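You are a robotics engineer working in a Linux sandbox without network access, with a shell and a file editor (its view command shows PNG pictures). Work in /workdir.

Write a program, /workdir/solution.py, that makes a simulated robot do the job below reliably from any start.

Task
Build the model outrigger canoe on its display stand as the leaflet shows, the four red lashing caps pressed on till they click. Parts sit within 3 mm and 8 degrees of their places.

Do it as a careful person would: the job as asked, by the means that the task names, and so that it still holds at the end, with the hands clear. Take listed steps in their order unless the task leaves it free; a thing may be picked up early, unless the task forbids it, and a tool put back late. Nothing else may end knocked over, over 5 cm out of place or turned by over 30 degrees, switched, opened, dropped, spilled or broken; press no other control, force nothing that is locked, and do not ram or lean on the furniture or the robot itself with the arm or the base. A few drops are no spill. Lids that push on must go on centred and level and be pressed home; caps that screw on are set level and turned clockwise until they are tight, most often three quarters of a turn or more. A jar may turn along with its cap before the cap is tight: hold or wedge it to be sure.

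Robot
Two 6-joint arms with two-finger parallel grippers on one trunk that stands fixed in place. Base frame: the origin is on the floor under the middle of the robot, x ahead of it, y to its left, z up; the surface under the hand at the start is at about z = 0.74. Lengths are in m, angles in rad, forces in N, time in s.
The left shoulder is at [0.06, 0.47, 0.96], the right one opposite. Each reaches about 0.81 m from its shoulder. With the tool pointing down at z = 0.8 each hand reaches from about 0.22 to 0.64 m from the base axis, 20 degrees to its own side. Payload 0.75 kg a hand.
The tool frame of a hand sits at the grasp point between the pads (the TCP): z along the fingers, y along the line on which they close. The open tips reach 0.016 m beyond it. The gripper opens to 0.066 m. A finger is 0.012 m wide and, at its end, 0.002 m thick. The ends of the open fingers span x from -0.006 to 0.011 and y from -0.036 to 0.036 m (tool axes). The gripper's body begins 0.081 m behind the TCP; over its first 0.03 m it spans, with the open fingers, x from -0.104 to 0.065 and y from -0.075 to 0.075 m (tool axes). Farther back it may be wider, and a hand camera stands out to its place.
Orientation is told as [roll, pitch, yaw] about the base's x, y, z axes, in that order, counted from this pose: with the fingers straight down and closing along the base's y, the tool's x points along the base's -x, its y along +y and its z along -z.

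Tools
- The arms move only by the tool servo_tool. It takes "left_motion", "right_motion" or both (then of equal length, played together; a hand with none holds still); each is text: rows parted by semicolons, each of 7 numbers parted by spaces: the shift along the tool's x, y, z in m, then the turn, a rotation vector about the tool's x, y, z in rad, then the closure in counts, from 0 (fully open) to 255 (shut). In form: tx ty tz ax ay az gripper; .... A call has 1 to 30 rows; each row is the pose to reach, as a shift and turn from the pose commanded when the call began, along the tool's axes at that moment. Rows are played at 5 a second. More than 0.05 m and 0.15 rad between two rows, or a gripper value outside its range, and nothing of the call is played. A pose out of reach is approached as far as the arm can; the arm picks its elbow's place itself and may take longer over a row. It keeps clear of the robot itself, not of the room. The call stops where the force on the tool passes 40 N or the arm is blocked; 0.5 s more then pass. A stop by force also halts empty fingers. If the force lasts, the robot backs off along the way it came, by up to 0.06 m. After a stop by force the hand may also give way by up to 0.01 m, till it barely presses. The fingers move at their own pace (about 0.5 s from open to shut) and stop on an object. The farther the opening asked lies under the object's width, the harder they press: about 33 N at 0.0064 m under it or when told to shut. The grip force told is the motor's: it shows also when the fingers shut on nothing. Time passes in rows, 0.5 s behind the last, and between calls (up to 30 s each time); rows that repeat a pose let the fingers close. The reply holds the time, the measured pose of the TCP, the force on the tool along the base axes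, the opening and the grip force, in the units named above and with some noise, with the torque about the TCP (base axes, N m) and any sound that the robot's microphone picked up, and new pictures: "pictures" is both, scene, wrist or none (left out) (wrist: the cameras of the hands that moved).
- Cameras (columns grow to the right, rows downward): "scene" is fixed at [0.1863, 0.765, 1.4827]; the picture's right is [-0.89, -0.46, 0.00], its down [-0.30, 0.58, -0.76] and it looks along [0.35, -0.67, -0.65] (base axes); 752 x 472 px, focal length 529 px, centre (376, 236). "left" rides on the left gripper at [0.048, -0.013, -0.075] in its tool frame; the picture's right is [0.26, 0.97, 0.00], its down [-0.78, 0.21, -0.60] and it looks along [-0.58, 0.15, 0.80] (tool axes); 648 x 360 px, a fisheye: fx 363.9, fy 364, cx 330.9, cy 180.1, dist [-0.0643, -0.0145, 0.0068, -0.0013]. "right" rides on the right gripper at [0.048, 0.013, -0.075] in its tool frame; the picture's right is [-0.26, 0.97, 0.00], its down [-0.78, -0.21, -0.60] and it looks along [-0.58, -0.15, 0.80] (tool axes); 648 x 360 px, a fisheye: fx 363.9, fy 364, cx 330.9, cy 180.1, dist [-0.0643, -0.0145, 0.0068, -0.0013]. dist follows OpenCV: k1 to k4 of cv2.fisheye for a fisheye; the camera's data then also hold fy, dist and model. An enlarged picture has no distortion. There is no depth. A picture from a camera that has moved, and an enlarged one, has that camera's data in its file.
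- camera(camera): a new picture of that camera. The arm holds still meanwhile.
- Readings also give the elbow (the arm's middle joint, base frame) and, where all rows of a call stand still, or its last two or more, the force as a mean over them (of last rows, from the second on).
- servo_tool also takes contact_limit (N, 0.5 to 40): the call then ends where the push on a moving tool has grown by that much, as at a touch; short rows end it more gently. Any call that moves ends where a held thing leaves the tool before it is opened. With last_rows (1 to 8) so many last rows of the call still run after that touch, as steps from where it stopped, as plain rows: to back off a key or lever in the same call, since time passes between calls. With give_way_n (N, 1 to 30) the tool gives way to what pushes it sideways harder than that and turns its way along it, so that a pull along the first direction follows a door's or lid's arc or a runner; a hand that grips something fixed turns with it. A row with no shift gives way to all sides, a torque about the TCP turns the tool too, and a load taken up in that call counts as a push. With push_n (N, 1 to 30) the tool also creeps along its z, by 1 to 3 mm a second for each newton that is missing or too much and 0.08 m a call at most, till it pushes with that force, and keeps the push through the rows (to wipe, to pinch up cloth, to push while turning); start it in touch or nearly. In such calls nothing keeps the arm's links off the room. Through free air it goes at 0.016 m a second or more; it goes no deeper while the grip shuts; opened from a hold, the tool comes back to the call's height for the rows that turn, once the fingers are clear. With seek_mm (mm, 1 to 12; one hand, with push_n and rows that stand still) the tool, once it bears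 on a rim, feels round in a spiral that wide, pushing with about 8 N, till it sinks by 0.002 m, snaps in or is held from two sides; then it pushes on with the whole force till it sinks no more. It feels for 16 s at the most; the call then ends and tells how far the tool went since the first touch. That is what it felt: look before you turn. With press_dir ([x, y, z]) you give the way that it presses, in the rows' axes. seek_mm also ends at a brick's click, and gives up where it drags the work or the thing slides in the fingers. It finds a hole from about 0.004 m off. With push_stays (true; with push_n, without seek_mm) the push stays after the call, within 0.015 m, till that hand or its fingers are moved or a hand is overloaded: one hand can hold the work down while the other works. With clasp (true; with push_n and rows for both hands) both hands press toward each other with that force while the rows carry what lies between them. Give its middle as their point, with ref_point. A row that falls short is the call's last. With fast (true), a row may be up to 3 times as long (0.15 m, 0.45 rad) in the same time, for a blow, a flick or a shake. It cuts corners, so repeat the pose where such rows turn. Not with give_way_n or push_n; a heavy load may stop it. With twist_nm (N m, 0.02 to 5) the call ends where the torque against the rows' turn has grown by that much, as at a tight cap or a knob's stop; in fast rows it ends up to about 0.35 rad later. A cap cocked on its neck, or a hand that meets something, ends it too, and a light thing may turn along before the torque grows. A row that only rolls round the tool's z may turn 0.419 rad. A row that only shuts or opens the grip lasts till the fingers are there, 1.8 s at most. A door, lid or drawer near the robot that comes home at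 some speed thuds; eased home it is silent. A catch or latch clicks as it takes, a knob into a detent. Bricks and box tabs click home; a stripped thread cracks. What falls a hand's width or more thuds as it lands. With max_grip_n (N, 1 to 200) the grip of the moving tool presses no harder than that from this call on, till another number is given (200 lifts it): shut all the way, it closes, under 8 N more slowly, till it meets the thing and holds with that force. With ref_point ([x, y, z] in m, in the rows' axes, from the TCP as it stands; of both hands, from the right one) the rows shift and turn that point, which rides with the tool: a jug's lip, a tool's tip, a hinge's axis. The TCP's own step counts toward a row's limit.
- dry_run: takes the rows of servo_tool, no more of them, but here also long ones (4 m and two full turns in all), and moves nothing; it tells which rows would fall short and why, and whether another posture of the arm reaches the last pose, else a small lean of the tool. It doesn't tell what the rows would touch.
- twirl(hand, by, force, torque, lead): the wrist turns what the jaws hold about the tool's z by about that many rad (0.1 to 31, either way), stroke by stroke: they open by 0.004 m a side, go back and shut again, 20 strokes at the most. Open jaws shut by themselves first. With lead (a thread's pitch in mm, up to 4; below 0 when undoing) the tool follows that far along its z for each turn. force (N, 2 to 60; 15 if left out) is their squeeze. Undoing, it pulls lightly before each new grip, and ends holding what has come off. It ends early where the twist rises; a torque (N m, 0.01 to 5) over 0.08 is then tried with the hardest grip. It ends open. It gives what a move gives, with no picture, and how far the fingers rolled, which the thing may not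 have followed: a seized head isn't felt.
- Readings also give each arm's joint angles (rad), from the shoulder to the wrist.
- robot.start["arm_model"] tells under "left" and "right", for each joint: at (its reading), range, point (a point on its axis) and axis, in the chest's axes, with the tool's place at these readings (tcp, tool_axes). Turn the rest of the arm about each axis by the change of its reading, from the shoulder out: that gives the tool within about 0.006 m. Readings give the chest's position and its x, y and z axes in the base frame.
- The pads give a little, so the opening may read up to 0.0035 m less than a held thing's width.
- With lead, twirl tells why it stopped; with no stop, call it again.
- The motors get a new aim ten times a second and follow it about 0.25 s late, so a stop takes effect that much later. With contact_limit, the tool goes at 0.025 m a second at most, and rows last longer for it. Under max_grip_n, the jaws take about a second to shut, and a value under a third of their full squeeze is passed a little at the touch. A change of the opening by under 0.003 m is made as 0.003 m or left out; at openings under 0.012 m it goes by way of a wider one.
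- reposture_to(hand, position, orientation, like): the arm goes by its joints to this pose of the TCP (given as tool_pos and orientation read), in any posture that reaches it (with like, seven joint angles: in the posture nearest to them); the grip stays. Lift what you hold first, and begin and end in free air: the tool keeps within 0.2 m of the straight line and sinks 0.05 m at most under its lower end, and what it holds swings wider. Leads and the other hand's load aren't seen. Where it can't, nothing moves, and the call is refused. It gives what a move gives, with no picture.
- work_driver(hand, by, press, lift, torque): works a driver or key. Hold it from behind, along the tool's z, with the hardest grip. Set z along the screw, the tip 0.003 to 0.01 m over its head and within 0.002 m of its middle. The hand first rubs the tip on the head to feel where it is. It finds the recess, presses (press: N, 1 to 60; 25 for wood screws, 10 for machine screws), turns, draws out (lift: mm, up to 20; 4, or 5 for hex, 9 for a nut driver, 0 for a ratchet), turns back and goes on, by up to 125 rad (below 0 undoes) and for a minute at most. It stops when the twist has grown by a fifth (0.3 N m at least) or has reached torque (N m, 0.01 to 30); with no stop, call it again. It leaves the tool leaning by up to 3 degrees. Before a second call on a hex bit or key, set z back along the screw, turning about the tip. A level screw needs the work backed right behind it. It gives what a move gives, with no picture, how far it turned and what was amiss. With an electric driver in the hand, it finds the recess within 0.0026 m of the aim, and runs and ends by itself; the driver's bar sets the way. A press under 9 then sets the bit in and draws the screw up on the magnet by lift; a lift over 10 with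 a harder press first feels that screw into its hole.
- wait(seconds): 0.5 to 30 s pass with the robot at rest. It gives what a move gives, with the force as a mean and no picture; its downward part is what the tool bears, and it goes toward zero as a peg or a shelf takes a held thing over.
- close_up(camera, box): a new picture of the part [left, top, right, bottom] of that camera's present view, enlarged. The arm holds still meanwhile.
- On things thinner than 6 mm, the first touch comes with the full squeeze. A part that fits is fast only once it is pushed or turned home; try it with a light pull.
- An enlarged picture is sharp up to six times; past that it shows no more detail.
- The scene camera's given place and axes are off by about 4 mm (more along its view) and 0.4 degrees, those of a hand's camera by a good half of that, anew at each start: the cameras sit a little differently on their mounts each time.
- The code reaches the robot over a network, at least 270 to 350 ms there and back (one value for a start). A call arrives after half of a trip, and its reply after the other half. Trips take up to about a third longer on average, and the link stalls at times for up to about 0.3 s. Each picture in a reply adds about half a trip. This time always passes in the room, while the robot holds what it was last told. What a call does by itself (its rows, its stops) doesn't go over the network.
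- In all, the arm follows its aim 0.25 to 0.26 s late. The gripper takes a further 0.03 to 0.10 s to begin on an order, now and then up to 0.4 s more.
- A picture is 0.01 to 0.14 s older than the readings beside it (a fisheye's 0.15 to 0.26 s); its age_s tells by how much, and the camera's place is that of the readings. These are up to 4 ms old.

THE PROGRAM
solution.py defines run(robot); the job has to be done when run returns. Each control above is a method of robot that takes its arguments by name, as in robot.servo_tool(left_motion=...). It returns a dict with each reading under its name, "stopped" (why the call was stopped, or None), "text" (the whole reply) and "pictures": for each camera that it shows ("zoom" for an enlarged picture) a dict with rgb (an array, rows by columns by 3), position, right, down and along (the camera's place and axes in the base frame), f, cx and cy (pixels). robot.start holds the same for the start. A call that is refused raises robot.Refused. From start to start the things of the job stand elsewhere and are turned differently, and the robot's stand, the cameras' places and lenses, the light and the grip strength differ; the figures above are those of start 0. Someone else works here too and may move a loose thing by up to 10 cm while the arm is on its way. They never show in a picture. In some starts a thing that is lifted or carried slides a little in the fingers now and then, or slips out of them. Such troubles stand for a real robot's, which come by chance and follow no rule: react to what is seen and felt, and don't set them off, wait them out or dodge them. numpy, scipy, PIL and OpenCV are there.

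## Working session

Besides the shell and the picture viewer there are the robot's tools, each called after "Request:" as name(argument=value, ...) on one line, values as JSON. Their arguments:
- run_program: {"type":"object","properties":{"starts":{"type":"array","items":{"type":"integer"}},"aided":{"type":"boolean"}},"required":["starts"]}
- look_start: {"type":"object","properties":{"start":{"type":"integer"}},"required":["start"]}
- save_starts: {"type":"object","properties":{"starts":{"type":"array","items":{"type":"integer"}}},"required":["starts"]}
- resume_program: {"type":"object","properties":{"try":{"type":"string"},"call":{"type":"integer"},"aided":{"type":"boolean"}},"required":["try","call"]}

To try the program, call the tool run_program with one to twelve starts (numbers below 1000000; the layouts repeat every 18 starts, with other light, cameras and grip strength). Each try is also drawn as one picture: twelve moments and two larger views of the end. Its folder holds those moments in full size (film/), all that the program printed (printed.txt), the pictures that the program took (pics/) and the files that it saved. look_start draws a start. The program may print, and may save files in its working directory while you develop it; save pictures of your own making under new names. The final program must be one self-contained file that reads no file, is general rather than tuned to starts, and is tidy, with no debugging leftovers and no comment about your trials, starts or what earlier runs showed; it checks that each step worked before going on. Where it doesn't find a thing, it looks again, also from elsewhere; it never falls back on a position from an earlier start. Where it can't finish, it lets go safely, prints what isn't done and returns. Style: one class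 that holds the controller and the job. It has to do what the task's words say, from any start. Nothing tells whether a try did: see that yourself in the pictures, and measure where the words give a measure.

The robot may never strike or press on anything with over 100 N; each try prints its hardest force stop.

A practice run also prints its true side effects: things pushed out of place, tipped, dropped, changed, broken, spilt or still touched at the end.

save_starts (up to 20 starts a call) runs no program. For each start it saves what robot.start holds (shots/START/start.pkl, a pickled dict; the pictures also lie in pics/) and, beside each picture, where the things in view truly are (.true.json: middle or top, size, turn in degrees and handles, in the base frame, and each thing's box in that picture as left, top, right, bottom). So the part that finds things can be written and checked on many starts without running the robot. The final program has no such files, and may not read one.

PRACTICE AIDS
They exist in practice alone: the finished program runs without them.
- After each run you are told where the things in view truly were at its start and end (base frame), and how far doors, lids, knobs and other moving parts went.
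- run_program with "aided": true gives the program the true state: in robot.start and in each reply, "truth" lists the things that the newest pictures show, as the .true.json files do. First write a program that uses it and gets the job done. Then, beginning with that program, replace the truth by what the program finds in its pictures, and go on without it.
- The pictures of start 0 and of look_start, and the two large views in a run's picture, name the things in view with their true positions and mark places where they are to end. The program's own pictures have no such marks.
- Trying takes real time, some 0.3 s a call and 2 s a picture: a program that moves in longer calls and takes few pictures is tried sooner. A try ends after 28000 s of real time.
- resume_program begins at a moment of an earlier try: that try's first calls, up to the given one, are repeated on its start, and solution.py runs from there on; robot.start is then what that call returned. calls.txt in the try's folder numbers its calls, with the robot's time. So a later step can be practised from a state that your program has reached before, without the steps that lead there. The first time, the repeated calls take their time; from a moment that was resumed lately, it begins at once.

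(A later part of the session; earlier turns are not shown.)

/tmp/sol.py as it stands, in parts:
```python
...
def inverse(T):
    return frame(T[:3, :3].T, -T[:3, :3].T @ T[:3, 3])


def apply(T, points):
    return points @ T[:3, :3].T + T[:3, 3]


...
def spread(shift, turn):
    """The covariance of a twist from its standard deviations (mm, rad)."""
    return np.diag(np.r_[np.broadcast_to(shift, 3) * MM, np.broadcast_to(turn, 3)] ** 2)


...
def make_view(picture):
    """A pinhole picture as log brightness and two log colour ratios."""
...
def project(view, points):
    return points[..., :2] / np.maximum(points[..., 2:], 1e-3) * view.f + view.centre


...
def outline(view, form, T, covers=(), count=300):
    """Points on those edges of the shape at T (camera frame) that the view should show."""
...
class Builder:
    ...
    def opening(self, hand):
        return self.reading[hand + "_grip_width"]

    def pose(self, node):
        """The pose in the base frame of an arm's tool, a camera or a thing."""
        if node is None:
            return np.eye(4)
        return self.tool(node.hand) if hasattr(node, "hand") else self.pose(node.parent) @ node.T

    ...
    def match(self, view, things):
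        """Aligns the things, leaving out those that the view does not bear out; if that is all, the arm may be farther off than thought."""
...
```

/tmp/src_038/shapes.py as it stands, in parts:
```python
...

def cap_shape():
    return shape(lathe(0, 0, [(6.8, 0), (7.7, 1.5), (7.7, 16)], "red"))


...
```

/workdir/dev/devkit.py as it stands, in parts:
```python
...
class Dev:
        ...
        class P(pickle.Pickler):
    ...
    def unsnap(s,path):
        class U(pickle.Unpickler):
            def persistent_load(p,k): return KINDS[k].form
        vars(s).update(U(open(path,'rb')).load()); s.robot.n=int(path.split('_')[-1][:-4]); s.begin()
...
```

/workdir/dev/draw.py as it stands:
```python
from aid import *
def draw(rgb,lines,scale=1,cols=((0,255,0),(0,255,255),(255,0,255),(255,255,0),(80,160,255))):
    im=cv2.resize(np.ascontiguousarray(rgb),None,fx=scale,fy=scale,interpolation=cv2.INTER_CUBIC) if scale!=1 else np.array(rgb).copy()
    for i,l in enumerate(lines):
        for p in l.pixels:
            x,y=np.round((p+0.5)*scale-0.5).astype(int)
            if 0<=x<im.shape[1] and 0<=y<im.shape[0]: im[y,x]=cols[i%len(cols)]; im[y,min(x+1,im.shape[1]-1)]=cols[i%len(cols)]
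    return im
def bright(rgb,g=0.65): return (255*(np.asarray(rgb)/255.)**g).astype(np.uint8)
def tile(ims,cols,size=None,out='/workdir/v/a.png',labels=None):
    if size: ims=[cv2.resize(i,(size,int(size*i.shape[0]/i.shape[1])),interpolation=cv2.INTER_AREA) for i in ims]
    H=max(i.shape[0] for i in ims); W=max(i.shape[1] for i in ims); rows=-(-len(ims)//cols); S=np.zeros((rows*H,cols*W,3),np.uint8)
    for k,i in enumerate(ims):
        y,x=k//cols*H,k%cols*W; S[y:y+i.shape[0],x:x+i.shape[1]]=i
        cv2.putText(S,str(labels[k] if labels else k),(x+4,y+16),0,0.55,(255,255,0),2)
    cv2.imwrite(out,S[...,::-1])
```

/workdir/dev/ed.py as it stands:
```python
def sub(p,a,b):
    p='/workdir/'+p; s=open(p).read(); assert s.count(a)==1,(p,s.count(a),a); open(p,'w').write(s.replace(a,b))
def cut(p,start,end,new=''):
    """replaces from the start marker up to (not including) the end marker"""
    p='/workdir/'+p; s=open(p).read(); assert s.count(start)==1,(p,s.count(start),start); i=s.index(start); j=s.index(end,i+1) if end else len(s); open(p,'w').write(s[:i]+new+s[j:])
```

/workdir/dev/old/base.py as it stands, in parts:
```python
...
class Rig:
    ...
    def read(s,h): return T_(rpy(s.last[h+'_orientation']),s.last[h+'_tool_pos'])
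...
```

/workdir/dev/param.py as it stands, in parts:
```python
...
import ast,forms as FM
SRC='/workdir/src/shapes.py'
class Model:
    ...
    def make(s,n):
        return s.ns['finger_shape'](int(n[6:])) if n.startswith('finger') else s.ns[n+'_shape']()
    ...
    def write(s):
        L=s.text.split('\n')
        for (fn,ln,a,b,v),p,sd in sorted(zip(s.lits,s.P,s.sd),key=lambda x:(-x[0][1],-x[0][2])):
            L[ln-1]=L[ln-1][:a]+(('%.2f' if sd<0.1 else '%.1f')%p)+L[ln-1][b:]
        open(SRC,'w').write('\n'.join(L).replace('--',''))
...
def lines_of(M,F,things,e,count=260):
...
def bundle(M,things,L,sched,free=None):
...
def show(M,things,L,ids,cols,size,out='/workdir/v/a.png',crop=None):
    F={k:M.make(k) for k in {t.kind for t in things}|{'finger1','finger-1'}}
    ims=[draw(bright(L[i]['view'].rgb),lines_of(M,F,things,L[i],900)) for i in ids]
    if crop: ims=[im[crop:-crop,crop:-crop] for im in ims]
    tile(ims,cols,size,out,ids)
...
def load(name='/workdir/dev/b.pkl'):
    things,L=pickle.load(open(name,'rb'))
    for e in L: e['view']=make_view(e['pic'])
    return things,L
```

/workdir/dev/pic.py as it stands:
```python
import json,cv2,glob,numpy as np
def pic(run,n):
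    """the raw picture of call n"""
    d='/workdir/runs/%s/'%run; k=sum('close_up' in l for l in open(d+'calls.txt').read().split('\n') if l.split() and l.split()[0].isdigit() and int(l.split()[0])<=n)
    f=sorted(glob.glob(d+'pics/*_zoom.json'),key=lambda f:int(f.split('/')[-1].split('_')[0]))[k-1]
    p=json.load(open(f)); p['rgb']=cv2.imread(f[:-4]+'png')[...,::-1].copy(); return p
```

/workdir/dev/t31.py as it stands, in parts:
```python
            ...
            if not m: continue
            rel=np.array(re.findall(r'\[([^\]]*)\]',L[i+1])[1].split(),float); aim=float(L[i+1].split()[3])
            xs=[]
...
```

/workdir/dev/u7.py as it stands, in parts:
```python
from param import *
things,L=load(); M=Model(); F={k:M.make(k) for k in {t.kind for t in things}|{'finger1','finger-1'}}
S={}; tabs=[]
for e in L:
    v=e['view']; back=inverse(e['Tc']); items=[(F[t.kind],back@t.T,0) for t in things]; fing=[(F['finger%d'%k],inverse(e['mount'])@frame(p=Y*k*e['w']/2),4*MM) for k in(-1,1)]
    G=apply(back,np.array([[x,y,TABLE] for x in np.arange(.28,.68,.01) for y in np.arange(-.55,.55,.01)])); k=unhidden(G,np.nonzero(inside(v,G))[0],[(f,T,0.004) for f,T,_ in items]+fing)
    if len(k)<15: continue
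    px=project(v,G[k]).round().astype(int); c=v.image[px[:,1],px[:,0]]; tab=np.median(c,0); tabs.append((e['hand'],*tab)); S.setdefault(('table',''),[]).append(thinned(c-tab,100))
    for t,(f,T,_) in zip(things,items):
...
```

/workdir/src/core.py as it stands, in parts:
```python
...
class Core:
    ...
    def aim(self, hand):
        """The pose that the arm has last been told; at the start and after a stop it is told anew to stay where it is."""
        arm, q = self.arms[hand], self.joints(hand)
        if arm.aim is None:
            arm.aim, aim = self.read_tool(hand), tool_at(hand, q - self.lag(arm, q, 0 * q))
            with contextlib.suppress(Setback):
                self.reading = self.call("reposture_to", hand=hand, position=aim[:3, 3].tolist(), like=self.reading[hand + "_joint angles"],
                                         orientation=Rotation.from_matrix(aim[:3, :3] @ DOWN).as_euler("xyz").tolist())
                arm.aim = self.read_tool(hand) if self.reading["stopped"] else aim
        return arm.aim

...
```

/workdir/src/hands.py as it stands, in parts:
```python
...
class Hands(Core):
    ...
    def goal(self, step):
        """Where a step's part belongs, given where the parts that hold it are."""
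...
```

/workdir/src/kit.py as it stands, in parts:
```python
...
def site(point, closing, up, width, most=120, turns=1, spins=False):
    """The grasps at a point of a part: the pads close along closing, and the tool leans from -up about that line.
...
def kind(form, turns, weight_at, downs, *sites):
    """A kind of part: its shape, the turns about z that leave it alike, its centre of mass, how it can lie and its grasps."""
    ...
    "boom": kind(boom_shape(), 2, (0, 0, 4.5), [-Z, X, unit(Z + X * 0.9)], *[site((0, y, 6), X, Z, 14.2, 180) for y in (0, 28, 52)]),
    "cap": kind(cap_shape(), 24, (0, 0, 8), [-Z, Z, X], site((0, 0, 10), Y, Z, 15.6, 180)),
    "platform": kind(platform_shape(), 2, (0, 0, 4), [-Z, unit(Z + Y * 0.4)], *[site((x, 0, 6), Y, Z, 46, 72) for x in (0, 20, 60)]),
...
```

```bash
cd /workdir/dev; export OMP_NUM_THREADS=1 OPENBLAS_NUM_THREADS=1; cat > u11.py <<'EOF'
from devkit import *
from job import *
import param,glob
from param import *
from pic import pic
open('/tmp/shapes_c.py','w').write(open('/workdir/src/shapes.py').read().replace('[(6.8, 0), (7.7, 1.5), (7.7, 16)]','[(6.8, 1.5), (7.7, 2.8), (7.7, 16)]'))
param.SRC='/tmp/shapes_c.py'; M=Model(); ids=[i for i,l in enumerate(M.lits) if l[0]=='cap_shape']
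class E(Dev,Job): pass
os.chdir('/tmp'); things,L=[],[]
for run in('039_start34','039_start35','039_start38','039_start21','039_start33','039_start24'):
  for st in(7,9):
    f=glob.glob('/workdir/runs/%s/snap_step%d_*'%(run,st))[0]; b=E.__new__(E); b.robot=Record(n=0); b.unsnap(f); n=b.robot.n; s=b.steps[st]
    if not s.done: continue
    last=[l for l in open('/workdir/runs/%s/log.txt'%run) if l.startswith('[%d '%n)]
    if 'insp' not in last[0]: continue
    key=(run,st); P=[pic(run,n-1),pic(run,n)]
    for p in P:
        h=min(HANDS,key=lambda h:norm(b.pose(b.arms[h].camera)[:3,3]-p['position'])); cam=b.arms[h].camera
        L.append(dict(view=make_view(p),Tc=b.pose(cam),Tc0=b.pose(cam),set=key,mount=cam.T,w=b.opening(h)))
    for t in b.things:
        if t.found and (t.kind=='stand' or t.parent is b.the('stand')): things.append(Record(kind=t.kind,T=b.pose(t),T0=b.pose(t),S=spread(0.7 if t.kind!='cap' else 2,0.01 if t.kind!='cap' else 0.03),set=key,main=t is s.thing,boom=b.goal(s)))
print(len(L))
F=bundle(M,things,L,[(7,3,0.01),(6,2.5,0.3),(5,2,1),(4,1.5,1),(4,1.5,1)],['cap'])
print(M.P[ids].round(2),np.sqrt(np.diag(M.C))[ids].round(2))
print([round((inverse(t.boom)@t.T)[2,3]*1e3,1) for t in things if t.main])
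things,L=load()
for t in things:
    if t.kind=='cap': t.S=spread(2,0.01)
    if t.kind in('cap','seat','drum'): print(t.kind,(t.T[:3,3]*1e3).round(1))
M.P0[:]=M.P
F=bundle(M,things,L,[(6,2.5,0.01),(5,2,0.01),(4,1.5,0.01),(4,1.5,1),(4,1.5,1)],['cap'])
print(M.P[ids].round(2),np.sqrt(np.diag(M.C))[ids].round(2))
for t in things:
    if t.kind in('cap','seat','drum'): print(t.kind,(t.T[:3,3]*1e3).round(1),np.sqrt(M.C[t.at+2,t.at+2]).round(5))
EOF
time python u11.py
```

```text
12
7 3 score 0.721 min 0.68
6 2.5 score 0.743 min 0.72
5 2 score 0.754 min 0.73
4 1.5 score 0.754 min 0.71
4 1.5 score 0.752 min 0.71
[6.8 1.5 7.7 2.8 7.7] [1.5 1.5 1.5 1.5 1.5]
[np.float64(0.6), np.float64(0.3), np.float64(0.3), np.float64(0.1), np.float64(0.4), np.float64(0.2)]
seat [ 425.9 -268.   740. ]
seat [ 319.1 -253.8  740. ]
seat [ 405.7 -340.9  740. ]
drum [304.6 274.1 740. ]
cap [ 477.8 -126.2  740. ]
cap [ 411.9 -192.7  740. ]
cap [ 375.5 -190.6  740. ]
cap [ 525.6 -235.6  740. ]
6 2.5 score 0.723 min 0.48
5 2 score 0.753 min 0.48
4 1.5 score 0.757 min 0.48
4 1.5 score 0.758 min 0.48
4 1.5 score 0.759 min 0.48
[6.8  2.5  7.57 3.6  7.74] [0.51 0.48 0.12 0.24 0.07]
seat [ 425.6 -268.8  740. ] 4e-05
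seat [ 318.9 -254.2  740. ] 5e-05
seat [ 405.3 -341.7  740. ] 4e-05
drum [305.  273.4 740. ] 4e-05
cap [ 479.2 -127.   737.9] 0.00017
cap [ 413.5 -191.2  738.7] 0.00028
cap [ 375.1 -190.1  738.4] 0.00028
cap [ 526.9 -237.3  740.2] 0.00103
real	0m19.624s
user	0m18.462s
sys	0m0.543s
```

```bash
cd /workdir/dev; export OMP_NUM_THREADS=1 OPENBLAS_NUM_THREADS=1; grep -h -A3 "trimmed" ../runs/039_start3[458]/log.txt | grep " press" | cut -c1-60 | head -12; python - <<'EOF'
s=open('u11.py').read()
s=s[:s.index('F=bundle')]+'''
import collections
for prof in('[(6.8, 0), (7.7, 1.5), (7.7, 16)]','[(6.8, 0.01), (7.7, 1.3), (7.7, 14.5)]'):
    open('/tmp/shapes_c.py','w').write(open('/workdir/src/shapes.py').read().replace('[(6.8, 0), (7.7, 1.5), (7.7, 16)]',prof)); M=Model(); ids=[i for i,l in enumerate(M.lits) if l[0]=='cap_shape']
    for t in things: t.T=t.T0
    F=bundle(M,things,L,[(9,3,0.01),(6,2.5,0.01),(5,2,0.01),(4,1.5,0.01),(4,1.5,0.01)],['cap'])
    print([((inverse(t.boom)@t.T)[:3,3]*1e3).round(1).tolist() for t in things if t.main])
print([[(l.t.kind,len(l.points)) for l in lines_of(M,F,things,e)] for e in L[:2]])
M.sd[ids[1]]=1e-3
F=bundle(M,things,L,[(4,1.5,1),(4,1.5,1)],['cap']); print(M.P[ids].round(2),np.sqrt(np.diag(M.C))[ids].round(2))
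show(M,things,L,range(12),4,400,crop=170)
'''
open('u12.py','w').write(s)
EOF
python u12.py | grep -v score
```

```text
[442 770s]   press right 4.8 [1.1 1.9 1.7] [11.3, 10.3, 13.1
[443 772s]   press left 6 [-0.1  0.3  1.1] [3.0, -2.1, 10.5]
[545 961s]   press right 4.8 [0.9 0.1 2.4] [-4.4, -5.5, 8.2]
[546 963s]   press left 6 [ 0.1 -0.8  3.6] [7.5, -10.3, 13.5
[547 964s]   press left 9 [-0.  -0.8  3.5] [3.6, -5.1, 14.6]
[498 925s]   press right 4.8 [0.8 0.7 2.5] [3.1, 4.6, 11.9]
[499 926s]   press left 6 [ 1.4 -0.8  1.1] [9.2, -9.6, 12.8]
[500 928s]   press left 9 [ 1.4 -0.8  1. ] [-1.4, 2.9, 13.5]
[591 1086s]   press right 4.8 [0.  0.6 2.1] [0.6, 1.2, 10.1]
[592 1087s]   press left 6 [ 1.2 -1.9  2.9] [6.2, -8.4, 11.7
[492 934s]   press right 4.8 [0.9 0.2 2.8] [15.2, 17.4, 13.5
[493 936s]   press left 6 [-0.6  0.1 -0.4] [3.4, -2.3, 11.5]
12
[[-0.2, -0.3, 0.6], [0.2, 0.2, 0.3], [-0.2, -0.6, 0.3], [1.0, -0.1, 0.0], [0.2, 0.4, 0.5], [-0.0, -0.1, 0.2]]
[[-0.3, -0.2, 0.7], [0.2, 0.2, 0.3], [-0.2, -0.7, 0.3], [1.1, 0.1, 0.1], [0.2, 0.4, 0.4], [-0.0, -0.1, 0.2]]
[[('stand', 96), ('hull', 260), ('float', 74), ('boom', 260), ('seat', 94), ('seat', 101), ('seat', 56)], [('stand', 258), ('hull', 260), ('float', 260), ('boom', 214), ('boom', 260), ('seat', 92), ('seat', 80), ('seat', 69)]]
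[ 6.8   0.01  7.7   1.3   7.7  14.5 ] [1.5 0.  1.5 1.5 1.5 1.5]
```

```bash
cd /workdir/dev; export OMP_NUM_THREADS=1 OPENBLAS_NUM_THREADS=1; python - <<'EOF'
s=open('u12.py').read()
s=s[:s.index('import collections')]+'''
F={k:M.make(k) for k in {t.kind for t in things}|{'finger1','finger-1'}}
for e in L[:4]:
    for t in things:
        if t.main and t.set==e['set']:
            T=inverse(e['Tc'])@t.T; v=e['view']; c=apply(T,F['cap'].centre); print(c,project(v,c),v.f,v.size,len(outline(v,F['cap'],T).points))
'''
exec(s)
EOF
```

```text
12Traceback (most recent call last):
  File "<stdin>", line 9, in <module>
  File "<string>", line 29, in <module>
KeyError: 'cap'
```

```bash
cd /workdir/dev; export OMP_NUM_THREADS=1 OPENBLAS_NUM_THREADS=1; sed -i 's/for st in(7,9)/for st in(8,10)/' u12.py; python u12.py | grep -v score | cut -c1-400
```

```text
24
[[-0.1, -0.2, -1.9], [0.0, 0.3, -0.3], [0.2, 0.3, -1.6], [-1.2, 0.6, 0.4], [-0.2, -0.0, -1.5], [0.1, -0.1, -1.5], [0.2, -0.4, -1.0], [-0.1, -0.1, -0.3], [-0.5, 0.4, -1.2], [-0.2, 0.2, 0.2], [0.0, -0.7, -1.8], [0.0, 0.8, -0.1]]
[[-0.1, -0.2, -1.1], [-0.2, 0.3, -0.2], [-0.0, 0.1, -1.3], [-1.1, 0.5, -0.1], [-0.2, 0.1, -1.2], [0.4, -0.1, -2.3], [-0.0, -0.5, -1.0], [-0.5, -0.2, -0.6], [-0.3, 0.3, -0.3], [-0.1, 0.2, -0.6], [0.0, -0.7, -1.0], [0.3, 1.1, -0.2]]
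[[('stand', 187), ('hull', 260), ('boom', 202), ('seat', 109), ('cap', 149)], [('hull', 260), ('boom', 260), ('seat', 197), ('cap', 178)]]
[ 6.46  0.01  7.74  1.47  7.94 14.76] [0.31 0.   0.04 0.21 0.02 0.21]
```

```bash
cd /workdir; export PYTHONPATH=$PYTHONPATH:/workdir/dev; python - <<'EOF'
from ed import *
sub('src/shapes.py','[(6.8, 0), (7.7, 1.5), (7.7, 16)]','[(6.6, 0), (7.8, 1.4), (7.8, 14.6)]')
sub('src/kit.py','kind(cap_shape(), 24, (0, 0, 8), [-Z, Z, X], site((0, 0, 10), Y, Z, 15.6, 180))','kind(cap_shape(), 24, (0, 0, 7.3), [-Z, Z, X], site((0, 0, 9.5), Y, Z, 15.6, 180))')
import re,glob,numpy as np
n=[0,0]
for f in sorted(glob.glob('runs/039*/log.txt')):
    L=[l for l in open(f).read().split('\n') if 'REGAIN' not in l]; kind=None
    for i,l in enumerate(L):
        if '-----' in l: kind=l.split()[-1]
        if ' insp ' in l and i+1<len(L):
            g=re.findall(r'\[([^\]]*)\]',l)[1:]; S=np.array([[float(x) for x in a.split()] for a in g[:2]]); rel=np.array([float(x) for x in g[2].split()])
            call=int(re.match(r'\[(\d+)',l).group(1)); nx=int(re.match(r'\[(\d+)',L[i+1]).group(1)) if L[i+1][:1]=='[' else 0
            tag='pre' if 'trimmed' in L[i+1] else 'rel' if (' down ' in L[i-1] or 'wiggle' in L[i-1]) and rel[2]<2 and ' insp ' in L[i+1] else None
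            if tag:
                n[tag=='rel']+=1
                if (S<0.45).any() or np.isnan(S).all(0).any() or tag=='rel' and np.hypot(*rel[:2])>2: print(f[14:16],call,tag,kind,S.tolist(),rel[:3])
print(n)
EOF
```

```text
21 463 rel boom [[0.73, 0.72, 0.41], [0.76, 0.78, 0.78]] [0.7 0.3 0.9]
21 625 rel cap [[0.85, 0.76], [0.6, 0.55]] [-2.6  0.2 -0. ]
21 1105 rel paddle [[0.7, 0.29], [0.53, 0.64]] [ 0.7 -0.7 -1.7]
21 1180 pre large_sail [[0.6, 0.79], [0.43, 0.75]] [-0.5 -1.3 17.2]
24 461 pre cap [[0.72, 0.81], [0.61, 0.26]] [-1.8  2.6  9.1]
24 487 pre cap [[0.78, 0.83], [0.62, 0.28]] [ 3.  -0.8  2.6]
24 494 rel cap [[0.76, 0.31], [0.62, 0.33]] [ 3.2 -0.5  0.9]
24 1037 rel large_sail [[0.71, 0.74], [0.66, 0.68]] [-6.5 -1.1 -1.6]
27 244 rel hull [[0.76, 0.71], [0.82, 0.64]] [ 0.8 -2.1  0.1]
27 810 pre cap [[0.7, 0.83], [0.16, 0.78]] [ 0.5  0.2 11.4]
27 823 rel cap [[0.68, 0.55], [0.31, 0.7]] [-0.9  4.1 -0.3]
27 1639 pre small_sail [[0.26, 0.86], [0.67, 0.77]] [-2.1  0.1 20.9]
27 1664 pre small_sail [[0.38, 0.86], [0.64, 0.79]] [-1.6 -0.4 16.3]
27 1695 pre small_sail [[0.4, 0.86], [0.64, 0.79]] [ 0.9 -0.8 16.4]
27 1746 pre small_sail [[0.3, 0.86], [0.67, 0.76]] [-0.1  1.4 18.6]
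27 1806 pre small_sail [[0.4, 0.86], [0.63, 0.81]] [-0.2 -0.6 17.7]
27 1828 pre small_sail [[0.4, 0.86], [0.64, 0.82]] [-0.1 -0.5 17.7]
27 1889 pre small_sail [[0.3, 0.86], [0.65, 0.78]] [-0.8 -0.3 18.1]
27 1936 pre small_sail [[0.34, 0.85], [0.65, 0.78]] [-0.6  0.4 18.3]
27 1962 pre small_sail [[0.43, 0.81], [0.67, 0.75]] [ 0.2  0.  15.6]
27 1988 pre small_sail [[0.44, 0.79], [0.7, 0.79]] [ 0.8 -1.  15.5]
27 2107 pre small_sail [[0.28, 0.34], [0.68, 0.74]] [-1.7 -2.1 17. ]
27 2168 pre small_sail [[0.3, 0.18], [0.69, 0.66]] [ 0.6 -2.  16.8]
27 2231 pre small_sail [[0.28, 0.23], [0.63, 0.8]] [ 0.2 -1.7 17.1]
27 2373 pre small_sail [[0.19, 0.86], [0.75, 0.77]] [-0.3 -0.2 18.3]
27 2415 pre small_sail [[0.24, 0.86], [0.76, 0.78]] [ 5.4 -2.2 18.3]
27 2700 pre small_sail [[0.43, 0.86], [0.68, 0.82]] [ 1.9  0.7 16.8]
27 2791 pre small_sail [[0.3, 0.86], [0.7, 0.83]] [ 0.4 -4.7 16.1]
27 2821 pre small_sail [[0.32, 0.86], [0.73, 0.82]] [-1.3 -1.2 16.6]
27 2854 pre small_sail [[0.31, 0.86], [0.72, 0.81]] [-1.2 -3.3 17.6]
27 2896 pre small_sail [[0.4, 0.86], [0.71, 0.74]] [-0.3 -1.5 16.7]
27 2995 pre small_sail [[0.41, 0.32], [0.72, 0.53]] [-0.6  3.9 16.3]
27 3022 pre small_sail [[0.21, 0.05], [0.67, 0.59]] [-0.   3.2 19.5]
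27 3160 pre small_sail [[0.17, 0.74], [0.65, 0.83]] [-3.   0.2 20.4]
27 3191 pre small_sail [[0.14, 0.14], [0.59, 0.83]] [ 5.5 -1.1 21.9]
27 3243 pre small_sail [[0.39, 0.52], [0.67, 0.74]] [-1.3  0.2 17.4]
27 3286 pre small_sail [[0.02, nan], [0.7, 0.74]] [-1.9 -2.4 17.1]
27 3413 pre small_sail [[nan, 0.18], [0.7, 0.72]] [-1.3 -3.1 16.6]
27 3463 pre small_sail [[nan, 0.39], [0.68, 0.69]] [-1.4 -4.1 16. ]
33 872 rel paddle [[0.66, 0.23], [0.59, 0.71]] [ 1.  -0.3  0.2]
33 943 pre large_sail [[0.61, 0.75], [0.41, 0.79]] [-0.8 -0.9 17.4]
34 880 rel paddle [[0.66, 0.76], [0.64, 0.57]] [2.2 0.4 0.3]
35 229 pre hull [[0.77, 0.42], [0.78, 0.61]] [-1.8 -1.3 12.9]
[249, 135]
```

```bash
cd /workdir/dev; export OMP_NUM_THREADS=1; sed -n '/----- 20 small/,$p' ../runs/039_start27/log.txt | cut -c1-130 | head -58; python devkit.py 039_start27 "[1611,1612,1613,1614,1638,1639,1663,1664]" 4 450
```

```text
[1590 2722s] ----- 20 small_sail
[1590 2722s] plan 4.72 left [ 0.  0. 37.] [ 0.612  0.612 -0.5  ] handover
[1592 2730s]   sighted small_sail [0.763]
[1594 2732s]   sighted small_sail [0.754 0.83  0.761]
[1596 2736s] grip small_sail left 9.6 10.1
[1604 2776s]   REGAIN small_sail [0.58 0.75] [0.63 0.73] [  0.6  -0.7  -0.6 -10.5 -17.7 -30.6]
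[1606 2779s]   sighted small_sail [0.639 0.761 0.826]
[1608 2782s] grip small_sail right 6.3 6.7
[1612 2792s] plan 1.34 right [  0.   0. 137.] [-0.407  0.    -0.914] None
[1617 2808s]   REGAIN small_sail [0.4  0.74] [0.39 0.58] [  0.2  -0.6  -3.6 -26.4  44.5  30.5]
[1619 2808s]   insp [0.17 0.78] [0.67 0.15] rel [-7.5 -4.5 25.3 -2.   2.7  2. ]
[1623 2818s]   REGAIN small_sail [0.44 0.7 ] [0.5  0.77] [ -0.9  -0.6   8.1  -6.6 -38.8  32.9]
[1625 2818s]   insp [0.36 0.85] [0.67 0.76] rel [ 5.8 -2.7 35.3 -1.1 -2.4  1.6]
[1629 2825s]   REGAIN small_sail [0.57 0.76] [0.57 0.74] [  0.6   0.3   0.3  18.2 -10.2 -41.7]
[1631 2825s]   insp [0.43 0.86] [0.67 0.58] rel [ 3.2 -0.7 27.9  0.  -1.1 -2.4]
[1635 2830s]   insp [0.32 0.87] [0.65 0.65] rel [-1.4  0.1 20.8 -0.   0.3  0.1]
[1637 2830s]   REGAIN small_sail [0.61 0.78] [0.6  0.77] [ 0.5  0.2 -0.4  5.3 -0.   4.9]
[1639 2830s]   insp [0.26 0.86] [0.67 0.77] rel [-2.1  0.1 20.9  0.   0.5  0.3]
[1644 2842s]   trimmed 5 [-0.8  0.3  0.  -0.2 -0.4 -0.5] 9.1
[1647 2843s]   insp [0.53 0.87] [0.63 0.77] rel [ 0.4  2.3 16.3  0.1 -0.8  0.4]
[1647 2843s]   down 10.5 [ 0.1  2.2 15.6  0.1  0.4  0.5] 16.3
[1649 2843s]   insp [0.77 0.87] [0.64 0.74] rel [ 0.5  2.1 16.2 -0.1 -0.3 -0.1]
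[1651 2843s]   insp [0.71 0.87] [0.66 0.76] rel [-0.4  1.2 17.  -0.3 -1.2 -0.5]
[1654 2850s]   REGAIN small_sail [0.55 0.77] [0.58 0.76] [ 0.5  0.2  0.9  5.6 -2.4 24.2]
[1656 2850s]   insp [0.54 0.78] [0.66 0.81] rel [ 0.9  4.6 29.3  0.3 -0.4  1. ]
[1660 2855s]   insp [0.58 0.87] [0.37 0.74] rel [-1.6  0.6 19.8  0.3  0.2  0.1]
[1662 2855s]   REGAIN small_sail [0.6  0.62] [0.6  0.69] [ 0.7 -0.7 -3.8  3.2  1.6 12.3]
[1664 2855s]   insp [0.38 0.86] [0.64 0.79] rel [-1.6 -0.4 16.3  0.2  0.3  0.6]
[1671 2870s]   trimmed 6 [-2.2  0.5  0.   0.3 -0.2  0.4] 6.8
[1674 2871s]   insp [0.39 0.87] [0.61 0.8 ] rel [-0.6  0.2 16.  -0.  -0.7 -0.2]
[1674 2871s]   down 10.5 [-0.7 -0.3 13.7 -0.3 -0.1 -0. ] 16.0
[1676 2871s]   insp [0.47 0.87] [0.65 0.79] rel [-0.3  0.3 16.3 -0.2 -0.7 -0.6]
[1678 2871s]   REGAIN small_sail [0.59 0.72] [0.38 0.75] [ 0.5  0.  -0.7  6.8  0.3 14. ]
[1680 2871s]   insp [0.31 0.87] [0.63 0.79] rel [-0.3  0.8 16.2  0.1 -0.6  0.1]
[1682 2871s]   insp [0.48 0.87] [0.63 0.79] rel [-0.7  0.4 16.6 -0.1 -0.8 -0.1]
[1685 2880s]   REGAIN small_sail [0.6  0.77] [0.6  0.77] [ 0.3  0.   0.4  4.4 -1.4  8.4]
[1687 2880s]   insp [0.43 0.86] [0.66 0.81] rel [ 0.2  3.5 31.4  0.5 -0.6  0.3]
[1691 2886s]   insp [0.31 0.87] [0.64 0.78] rel [ 0.4 -0.2 16.3  0.1 -0.1 -0.1]
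[1693 2886s]   REGAIN small_sail [0.61 0.71] [0.4  0.68] [ 0.2 -0.  -0.5  3.7 -6.7 13.3]
[1695 2886s]   insp [0.4  0.86] [0.64 0.79] rel [ 0.9 -0.8 16.4  0.  -0.3  0.6]
[1702 2901s]   trimmed 6 [ 0.6 -1.2  0.   0.2 -0.6 -0. ] 7.7
[1705 2902s]   insp [0.5  0.86] [0.67 0.8 ] rel [-0.4  1.8 16.7 -0.3 -0.8 -0.1]
[1705 2902s]   down 10.5 [-0.3  0.3 15.9 -0.3 -0.1  0.1] 16.7
[1708 2906s]   insp [0.48 0.87] [0.62 0.8 ] rel [ 0.6  0.7 16.7  0.1 -0.6 -0.1]
[1708 2906s]   wiggle 1 [-1.2 -0.  16.2  0.3  0.2 -0. ] 16.7
[1711 2911s]   insp [0.24 0.87] [0.56 0.79] rel [ 2.   2.2 16.5  0.2 -0.9 -0.2]
[1711 2911s]   wiggle 1.8 [-1.   1.6 16.2  0.3  0.1 -0.1] 16.5
[1714 2916s]   insp [0.25 0.87] [0.19 0.78] rel [-1.   1.2 15.9  0.2  0.1  0.2]
[1714 2916s]   wiggle 2.6 [-1.2 -0.1 16.1  0.2  0.1  0.2] 15.9
[1716 2916s]   insp [0.56 0.87] [0.65 0.78] rel [ 4.  -0.5 17.6 -0.4 -2.4  1.4]
[1718 2916s]   insp [0.57 0.87] [0.66 0.78] rel [ 3.6 -1.5 18.3 -0.7 -2.5  1.9]
[1721 2922s]   REGAIN small_sail [0.6  0.79] [0.59 0.8 ] [ 0.1  0.1 -1.5 20.5 -0.9 58.9]
[1723 2922s]   insp [0.28 0.87] [0.62 0.81] rel [ 3.2  3.2 29.1  0.7 -2.4  4.8]
[1727 2928s]   insp [0.29 0.86] [0.6  0.78] rel [-0.4 -2.3 16.4 -0.6  0.   0.1]
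[1729 2928s]   REGAIN small_sail [0.59 0.71] [0.58 0.71] [-0.1 -0.1 -0.6  1.1 -4.9  1.2]
[1731 2928s]   insp [0.32 0.86] [0.59 0.79] rel [-0.4 -2.6 16.  -0.6 -0.3  0.2]
[1732 2934s] SETBACK the small_sail did not go in
[1732 2934s] plan 1.33 right [  0.   0. 137.] [-0.407  0.    -0.914] None
```

```bash
cd /workdir/dev; export OMP_NUM_THREADS=1; python devkit.py 039_start27 "[1636,1637,1638,1639,1646,1647,1704,1705]" 4 480
```

```text
(no output)
```

View /workdir/v/a.png

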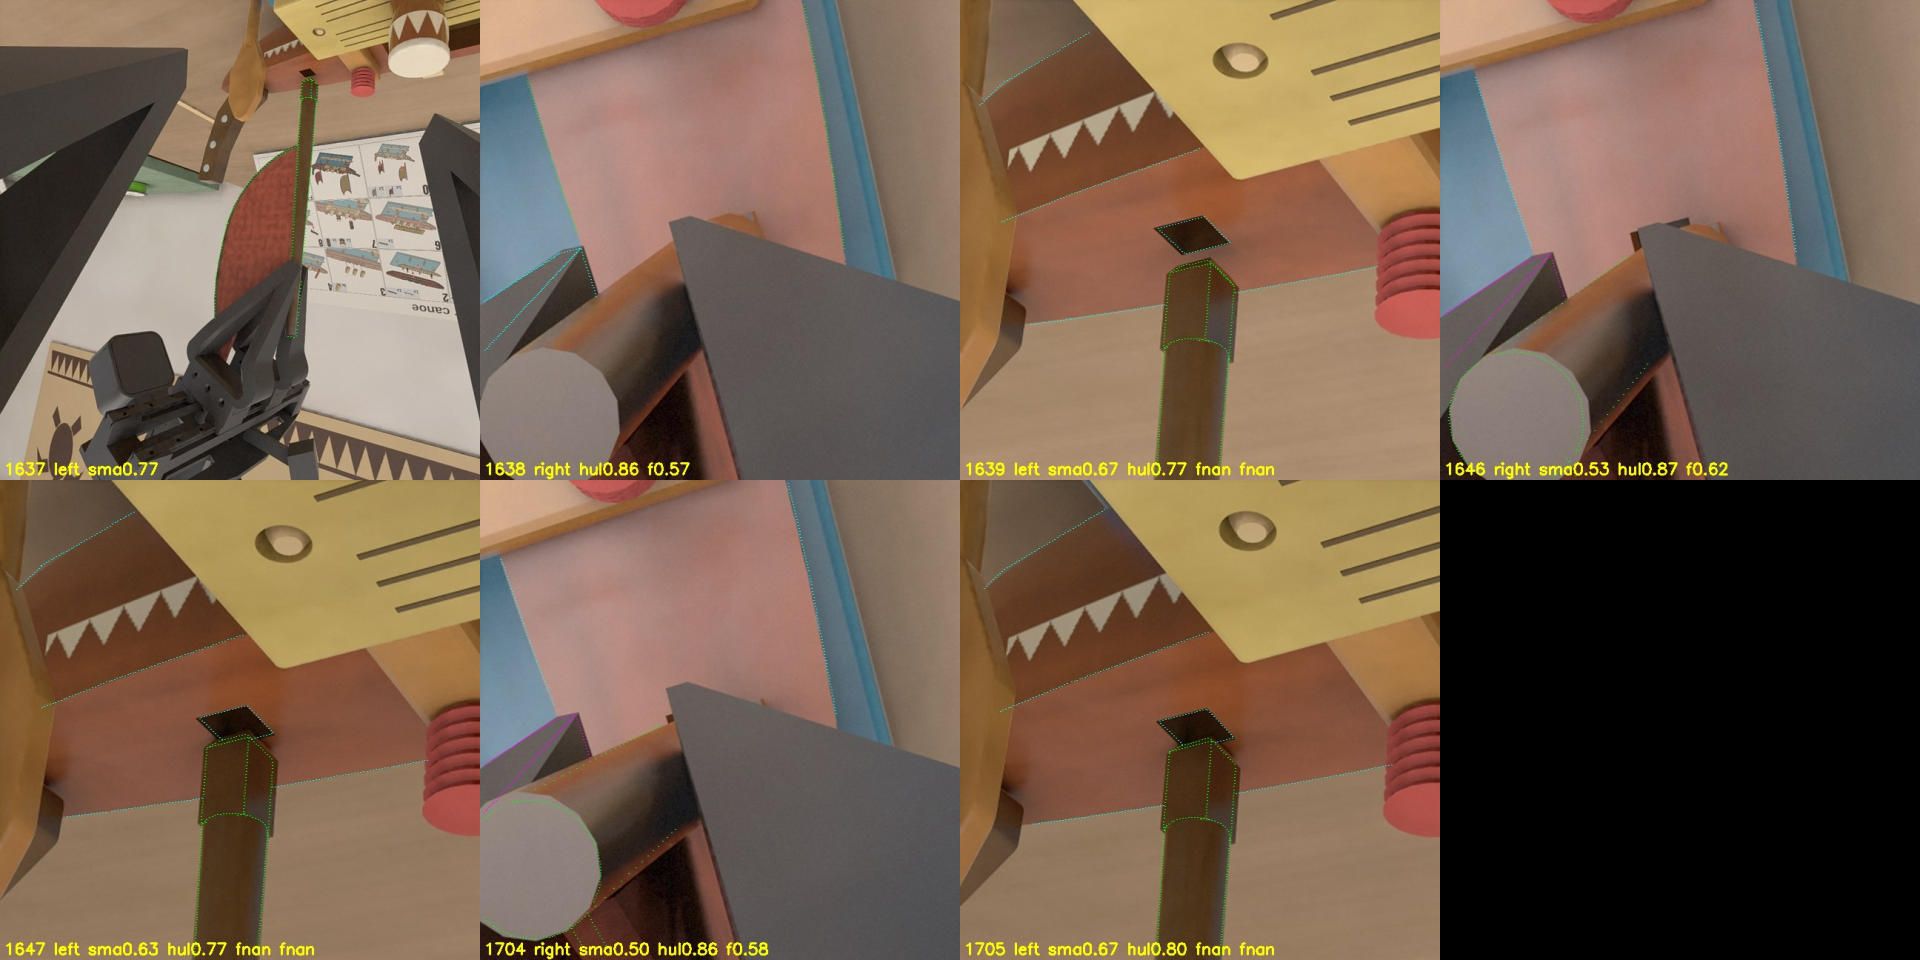

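```bash
cd /workdir; sed -n '/^def inside/,/^def outline/p' src/sight.py; grep -n "def thinned" -A4 src/*.py; grep -A7 "^\[1031 \|^\[1034 " runs/039_start24/log.txt | cut -c1-120 | head -12; sed -n '/^\[810 /,/^\[83[0-9] /p' runs/039_start27/log.txt | cut -c1-120
```

```text
def inside(view, points):
    pixels = project(view, points)
    return (points[..., 2] > 0.03) & (pixels > 4).all(-1) & (pixels < view.size - 5).all(-1)


def hidden(form, T, points, grow):
    """Which camera-frame points the shape at T hides, with its faces moved out by grow."""
    back = inverse(T)
    eye, rays = back[:3, 3], points @ T[:3, :3]
    lengths = norm(rays, axis=1)
    rays = rays / lengths[:, None]
    centres, radii = form.centres - eye, form.radii + max(grow, 0)
    at = rays @ centres.T
    ray, lump = np.nonzero(((centres**2).sum(1) - at**2 < radii**2) & (at - radii < lengths[:, None]) & (at + radii > 0))
    hit = np.zeros(len(points), bool)
    if len(ray):
        planes = form.planes[lump]
        slope = np.einsum("npk,nk->np", planes[..., :3], rays[ray])
        cross = (grow - planes[..., :3] @ eye - planes[..., 3]) / np.where(slope == 0, 1e-12, slope)
        enter, leave = np.where(slope < 0, cross, 0).max(1), np.where(slope >= 0, cross, np.inf).min(1)
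        hit[ray[enter < np.minimum(leave, lengths[ray] - 0.3 * MM)]] = True
    return hit


def unhidden(points, keep, covers):
    for form, T, grow in covers:
        if len(keep):
            keep = keep[~hidden(form, T, points[keep], grow)]
    return keep


def thinned(items, count):
    return items if len(items) <= count else items[np.linspace(0, len(items) - 1, count).astype(int)]


def outline(view, form, T, covers=(), count=300):
src/sight.py:58:def thinned(items, count):
src/sight.py-59-    return items if len(items) <= count else items[np.linspace(0, len(items) - 1, count).astype(int)]
src/sight.py-60-
src/sight.py-61-
src/sight.py-62-def outline(view, form, T, covers=(), count=300):
[810 1472s]   insp [0.7  0.83] [0.16 0.78] rel [ 0.5  0.2 11.4  0.1 -0.3 -0.1]
[812 1480s]   trimmed 2 [-0.6  0.4  0.   0.4 -0.1  0.1] 4.1
[813 1481s]   down 5.2 [ 0.6 -0.   7.1 -0.2 -0.4 -0.2] 7.1
[814 1482s]   down 1.2 [ 0.5  1.2  3.   0.2 -0.1 -0.1] 3.0
[815 1484s]   down -2.5 [-0.3  2.6  2.5  0.5  0.2 -0. ] 2.5
[817 1493s]   wiggle 1 [-0.9  1.8  2.4  0.6  0.3 -0.1] 2.4
[819 1502s]   wiggle 1.8 [-0.3  2.2  1.9  0.4  0.3 -0.2] 1.9
[821 1512s]   wiggle 2.6 [-0.   2.5 -1.1  0.6  0.3  0.1] -1.1
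[823 1512s]   insp [0.68 0.55] [0.31 0.7 ] rel [-0.9  4.1 -0.3  0.7  0.  -1. ]
[825 1512s]   REGAIN cap [0.68 0.34] [0.57 0.41] [ 0.  -0.   0.  -0.1 -0.1  0. ]
[829 1520s]   insp [0.83 0.73] [0.66 0.79] rel [-0.1  1.1 -1.4  2.2  0.   0.4]
[829 1520s] ----- 9 cap
[829 1520s] plan 3.10 right [ 0.  0. 10.] [ 0.743  0.    -0.669] None
[831 1528s]   sighted cap [0.657]
```

```bash
cd /workdir; ls; wc -l dev/src/* ; ls dev
```

```text
dev
pics
runs
shots
solution.py
src
start0
v
__pycache__
aid.py
b.pkl
bench.pkl
bench.py
bench2.py
bench3.py
bench4.py
build.py
devkit.py
draw.py
ed.py
exp1.py
exp2.py
exp3.py
exp4.py
exp5.py
exp6.py
f1.py
ins.py
mock.py
mv.py
o
old
param.py
peek.py
pic.py
plot.py
refit.py
shapes0.py
shapes1.py
shapes2.py
sheet.py
survey.py
t1.py
t10.py
t11.py
t12.py
t13.py
t2.py
t20.py
t21.py
t22.py
t23.py
t24.py
t25.py
t3.py
t31.py
t32.py
t33.py
t4.py
t5.py
t6.py
t7.py
t8.py
t9.py
tools.py
top.py
u1.py
u10.py
u11.py
u12.py
u2.py
u3.py
u4.py
u5.py
u6.py
u7.py
u8.py
u9.pywc: 'dev/src/*': No such file or directory
```

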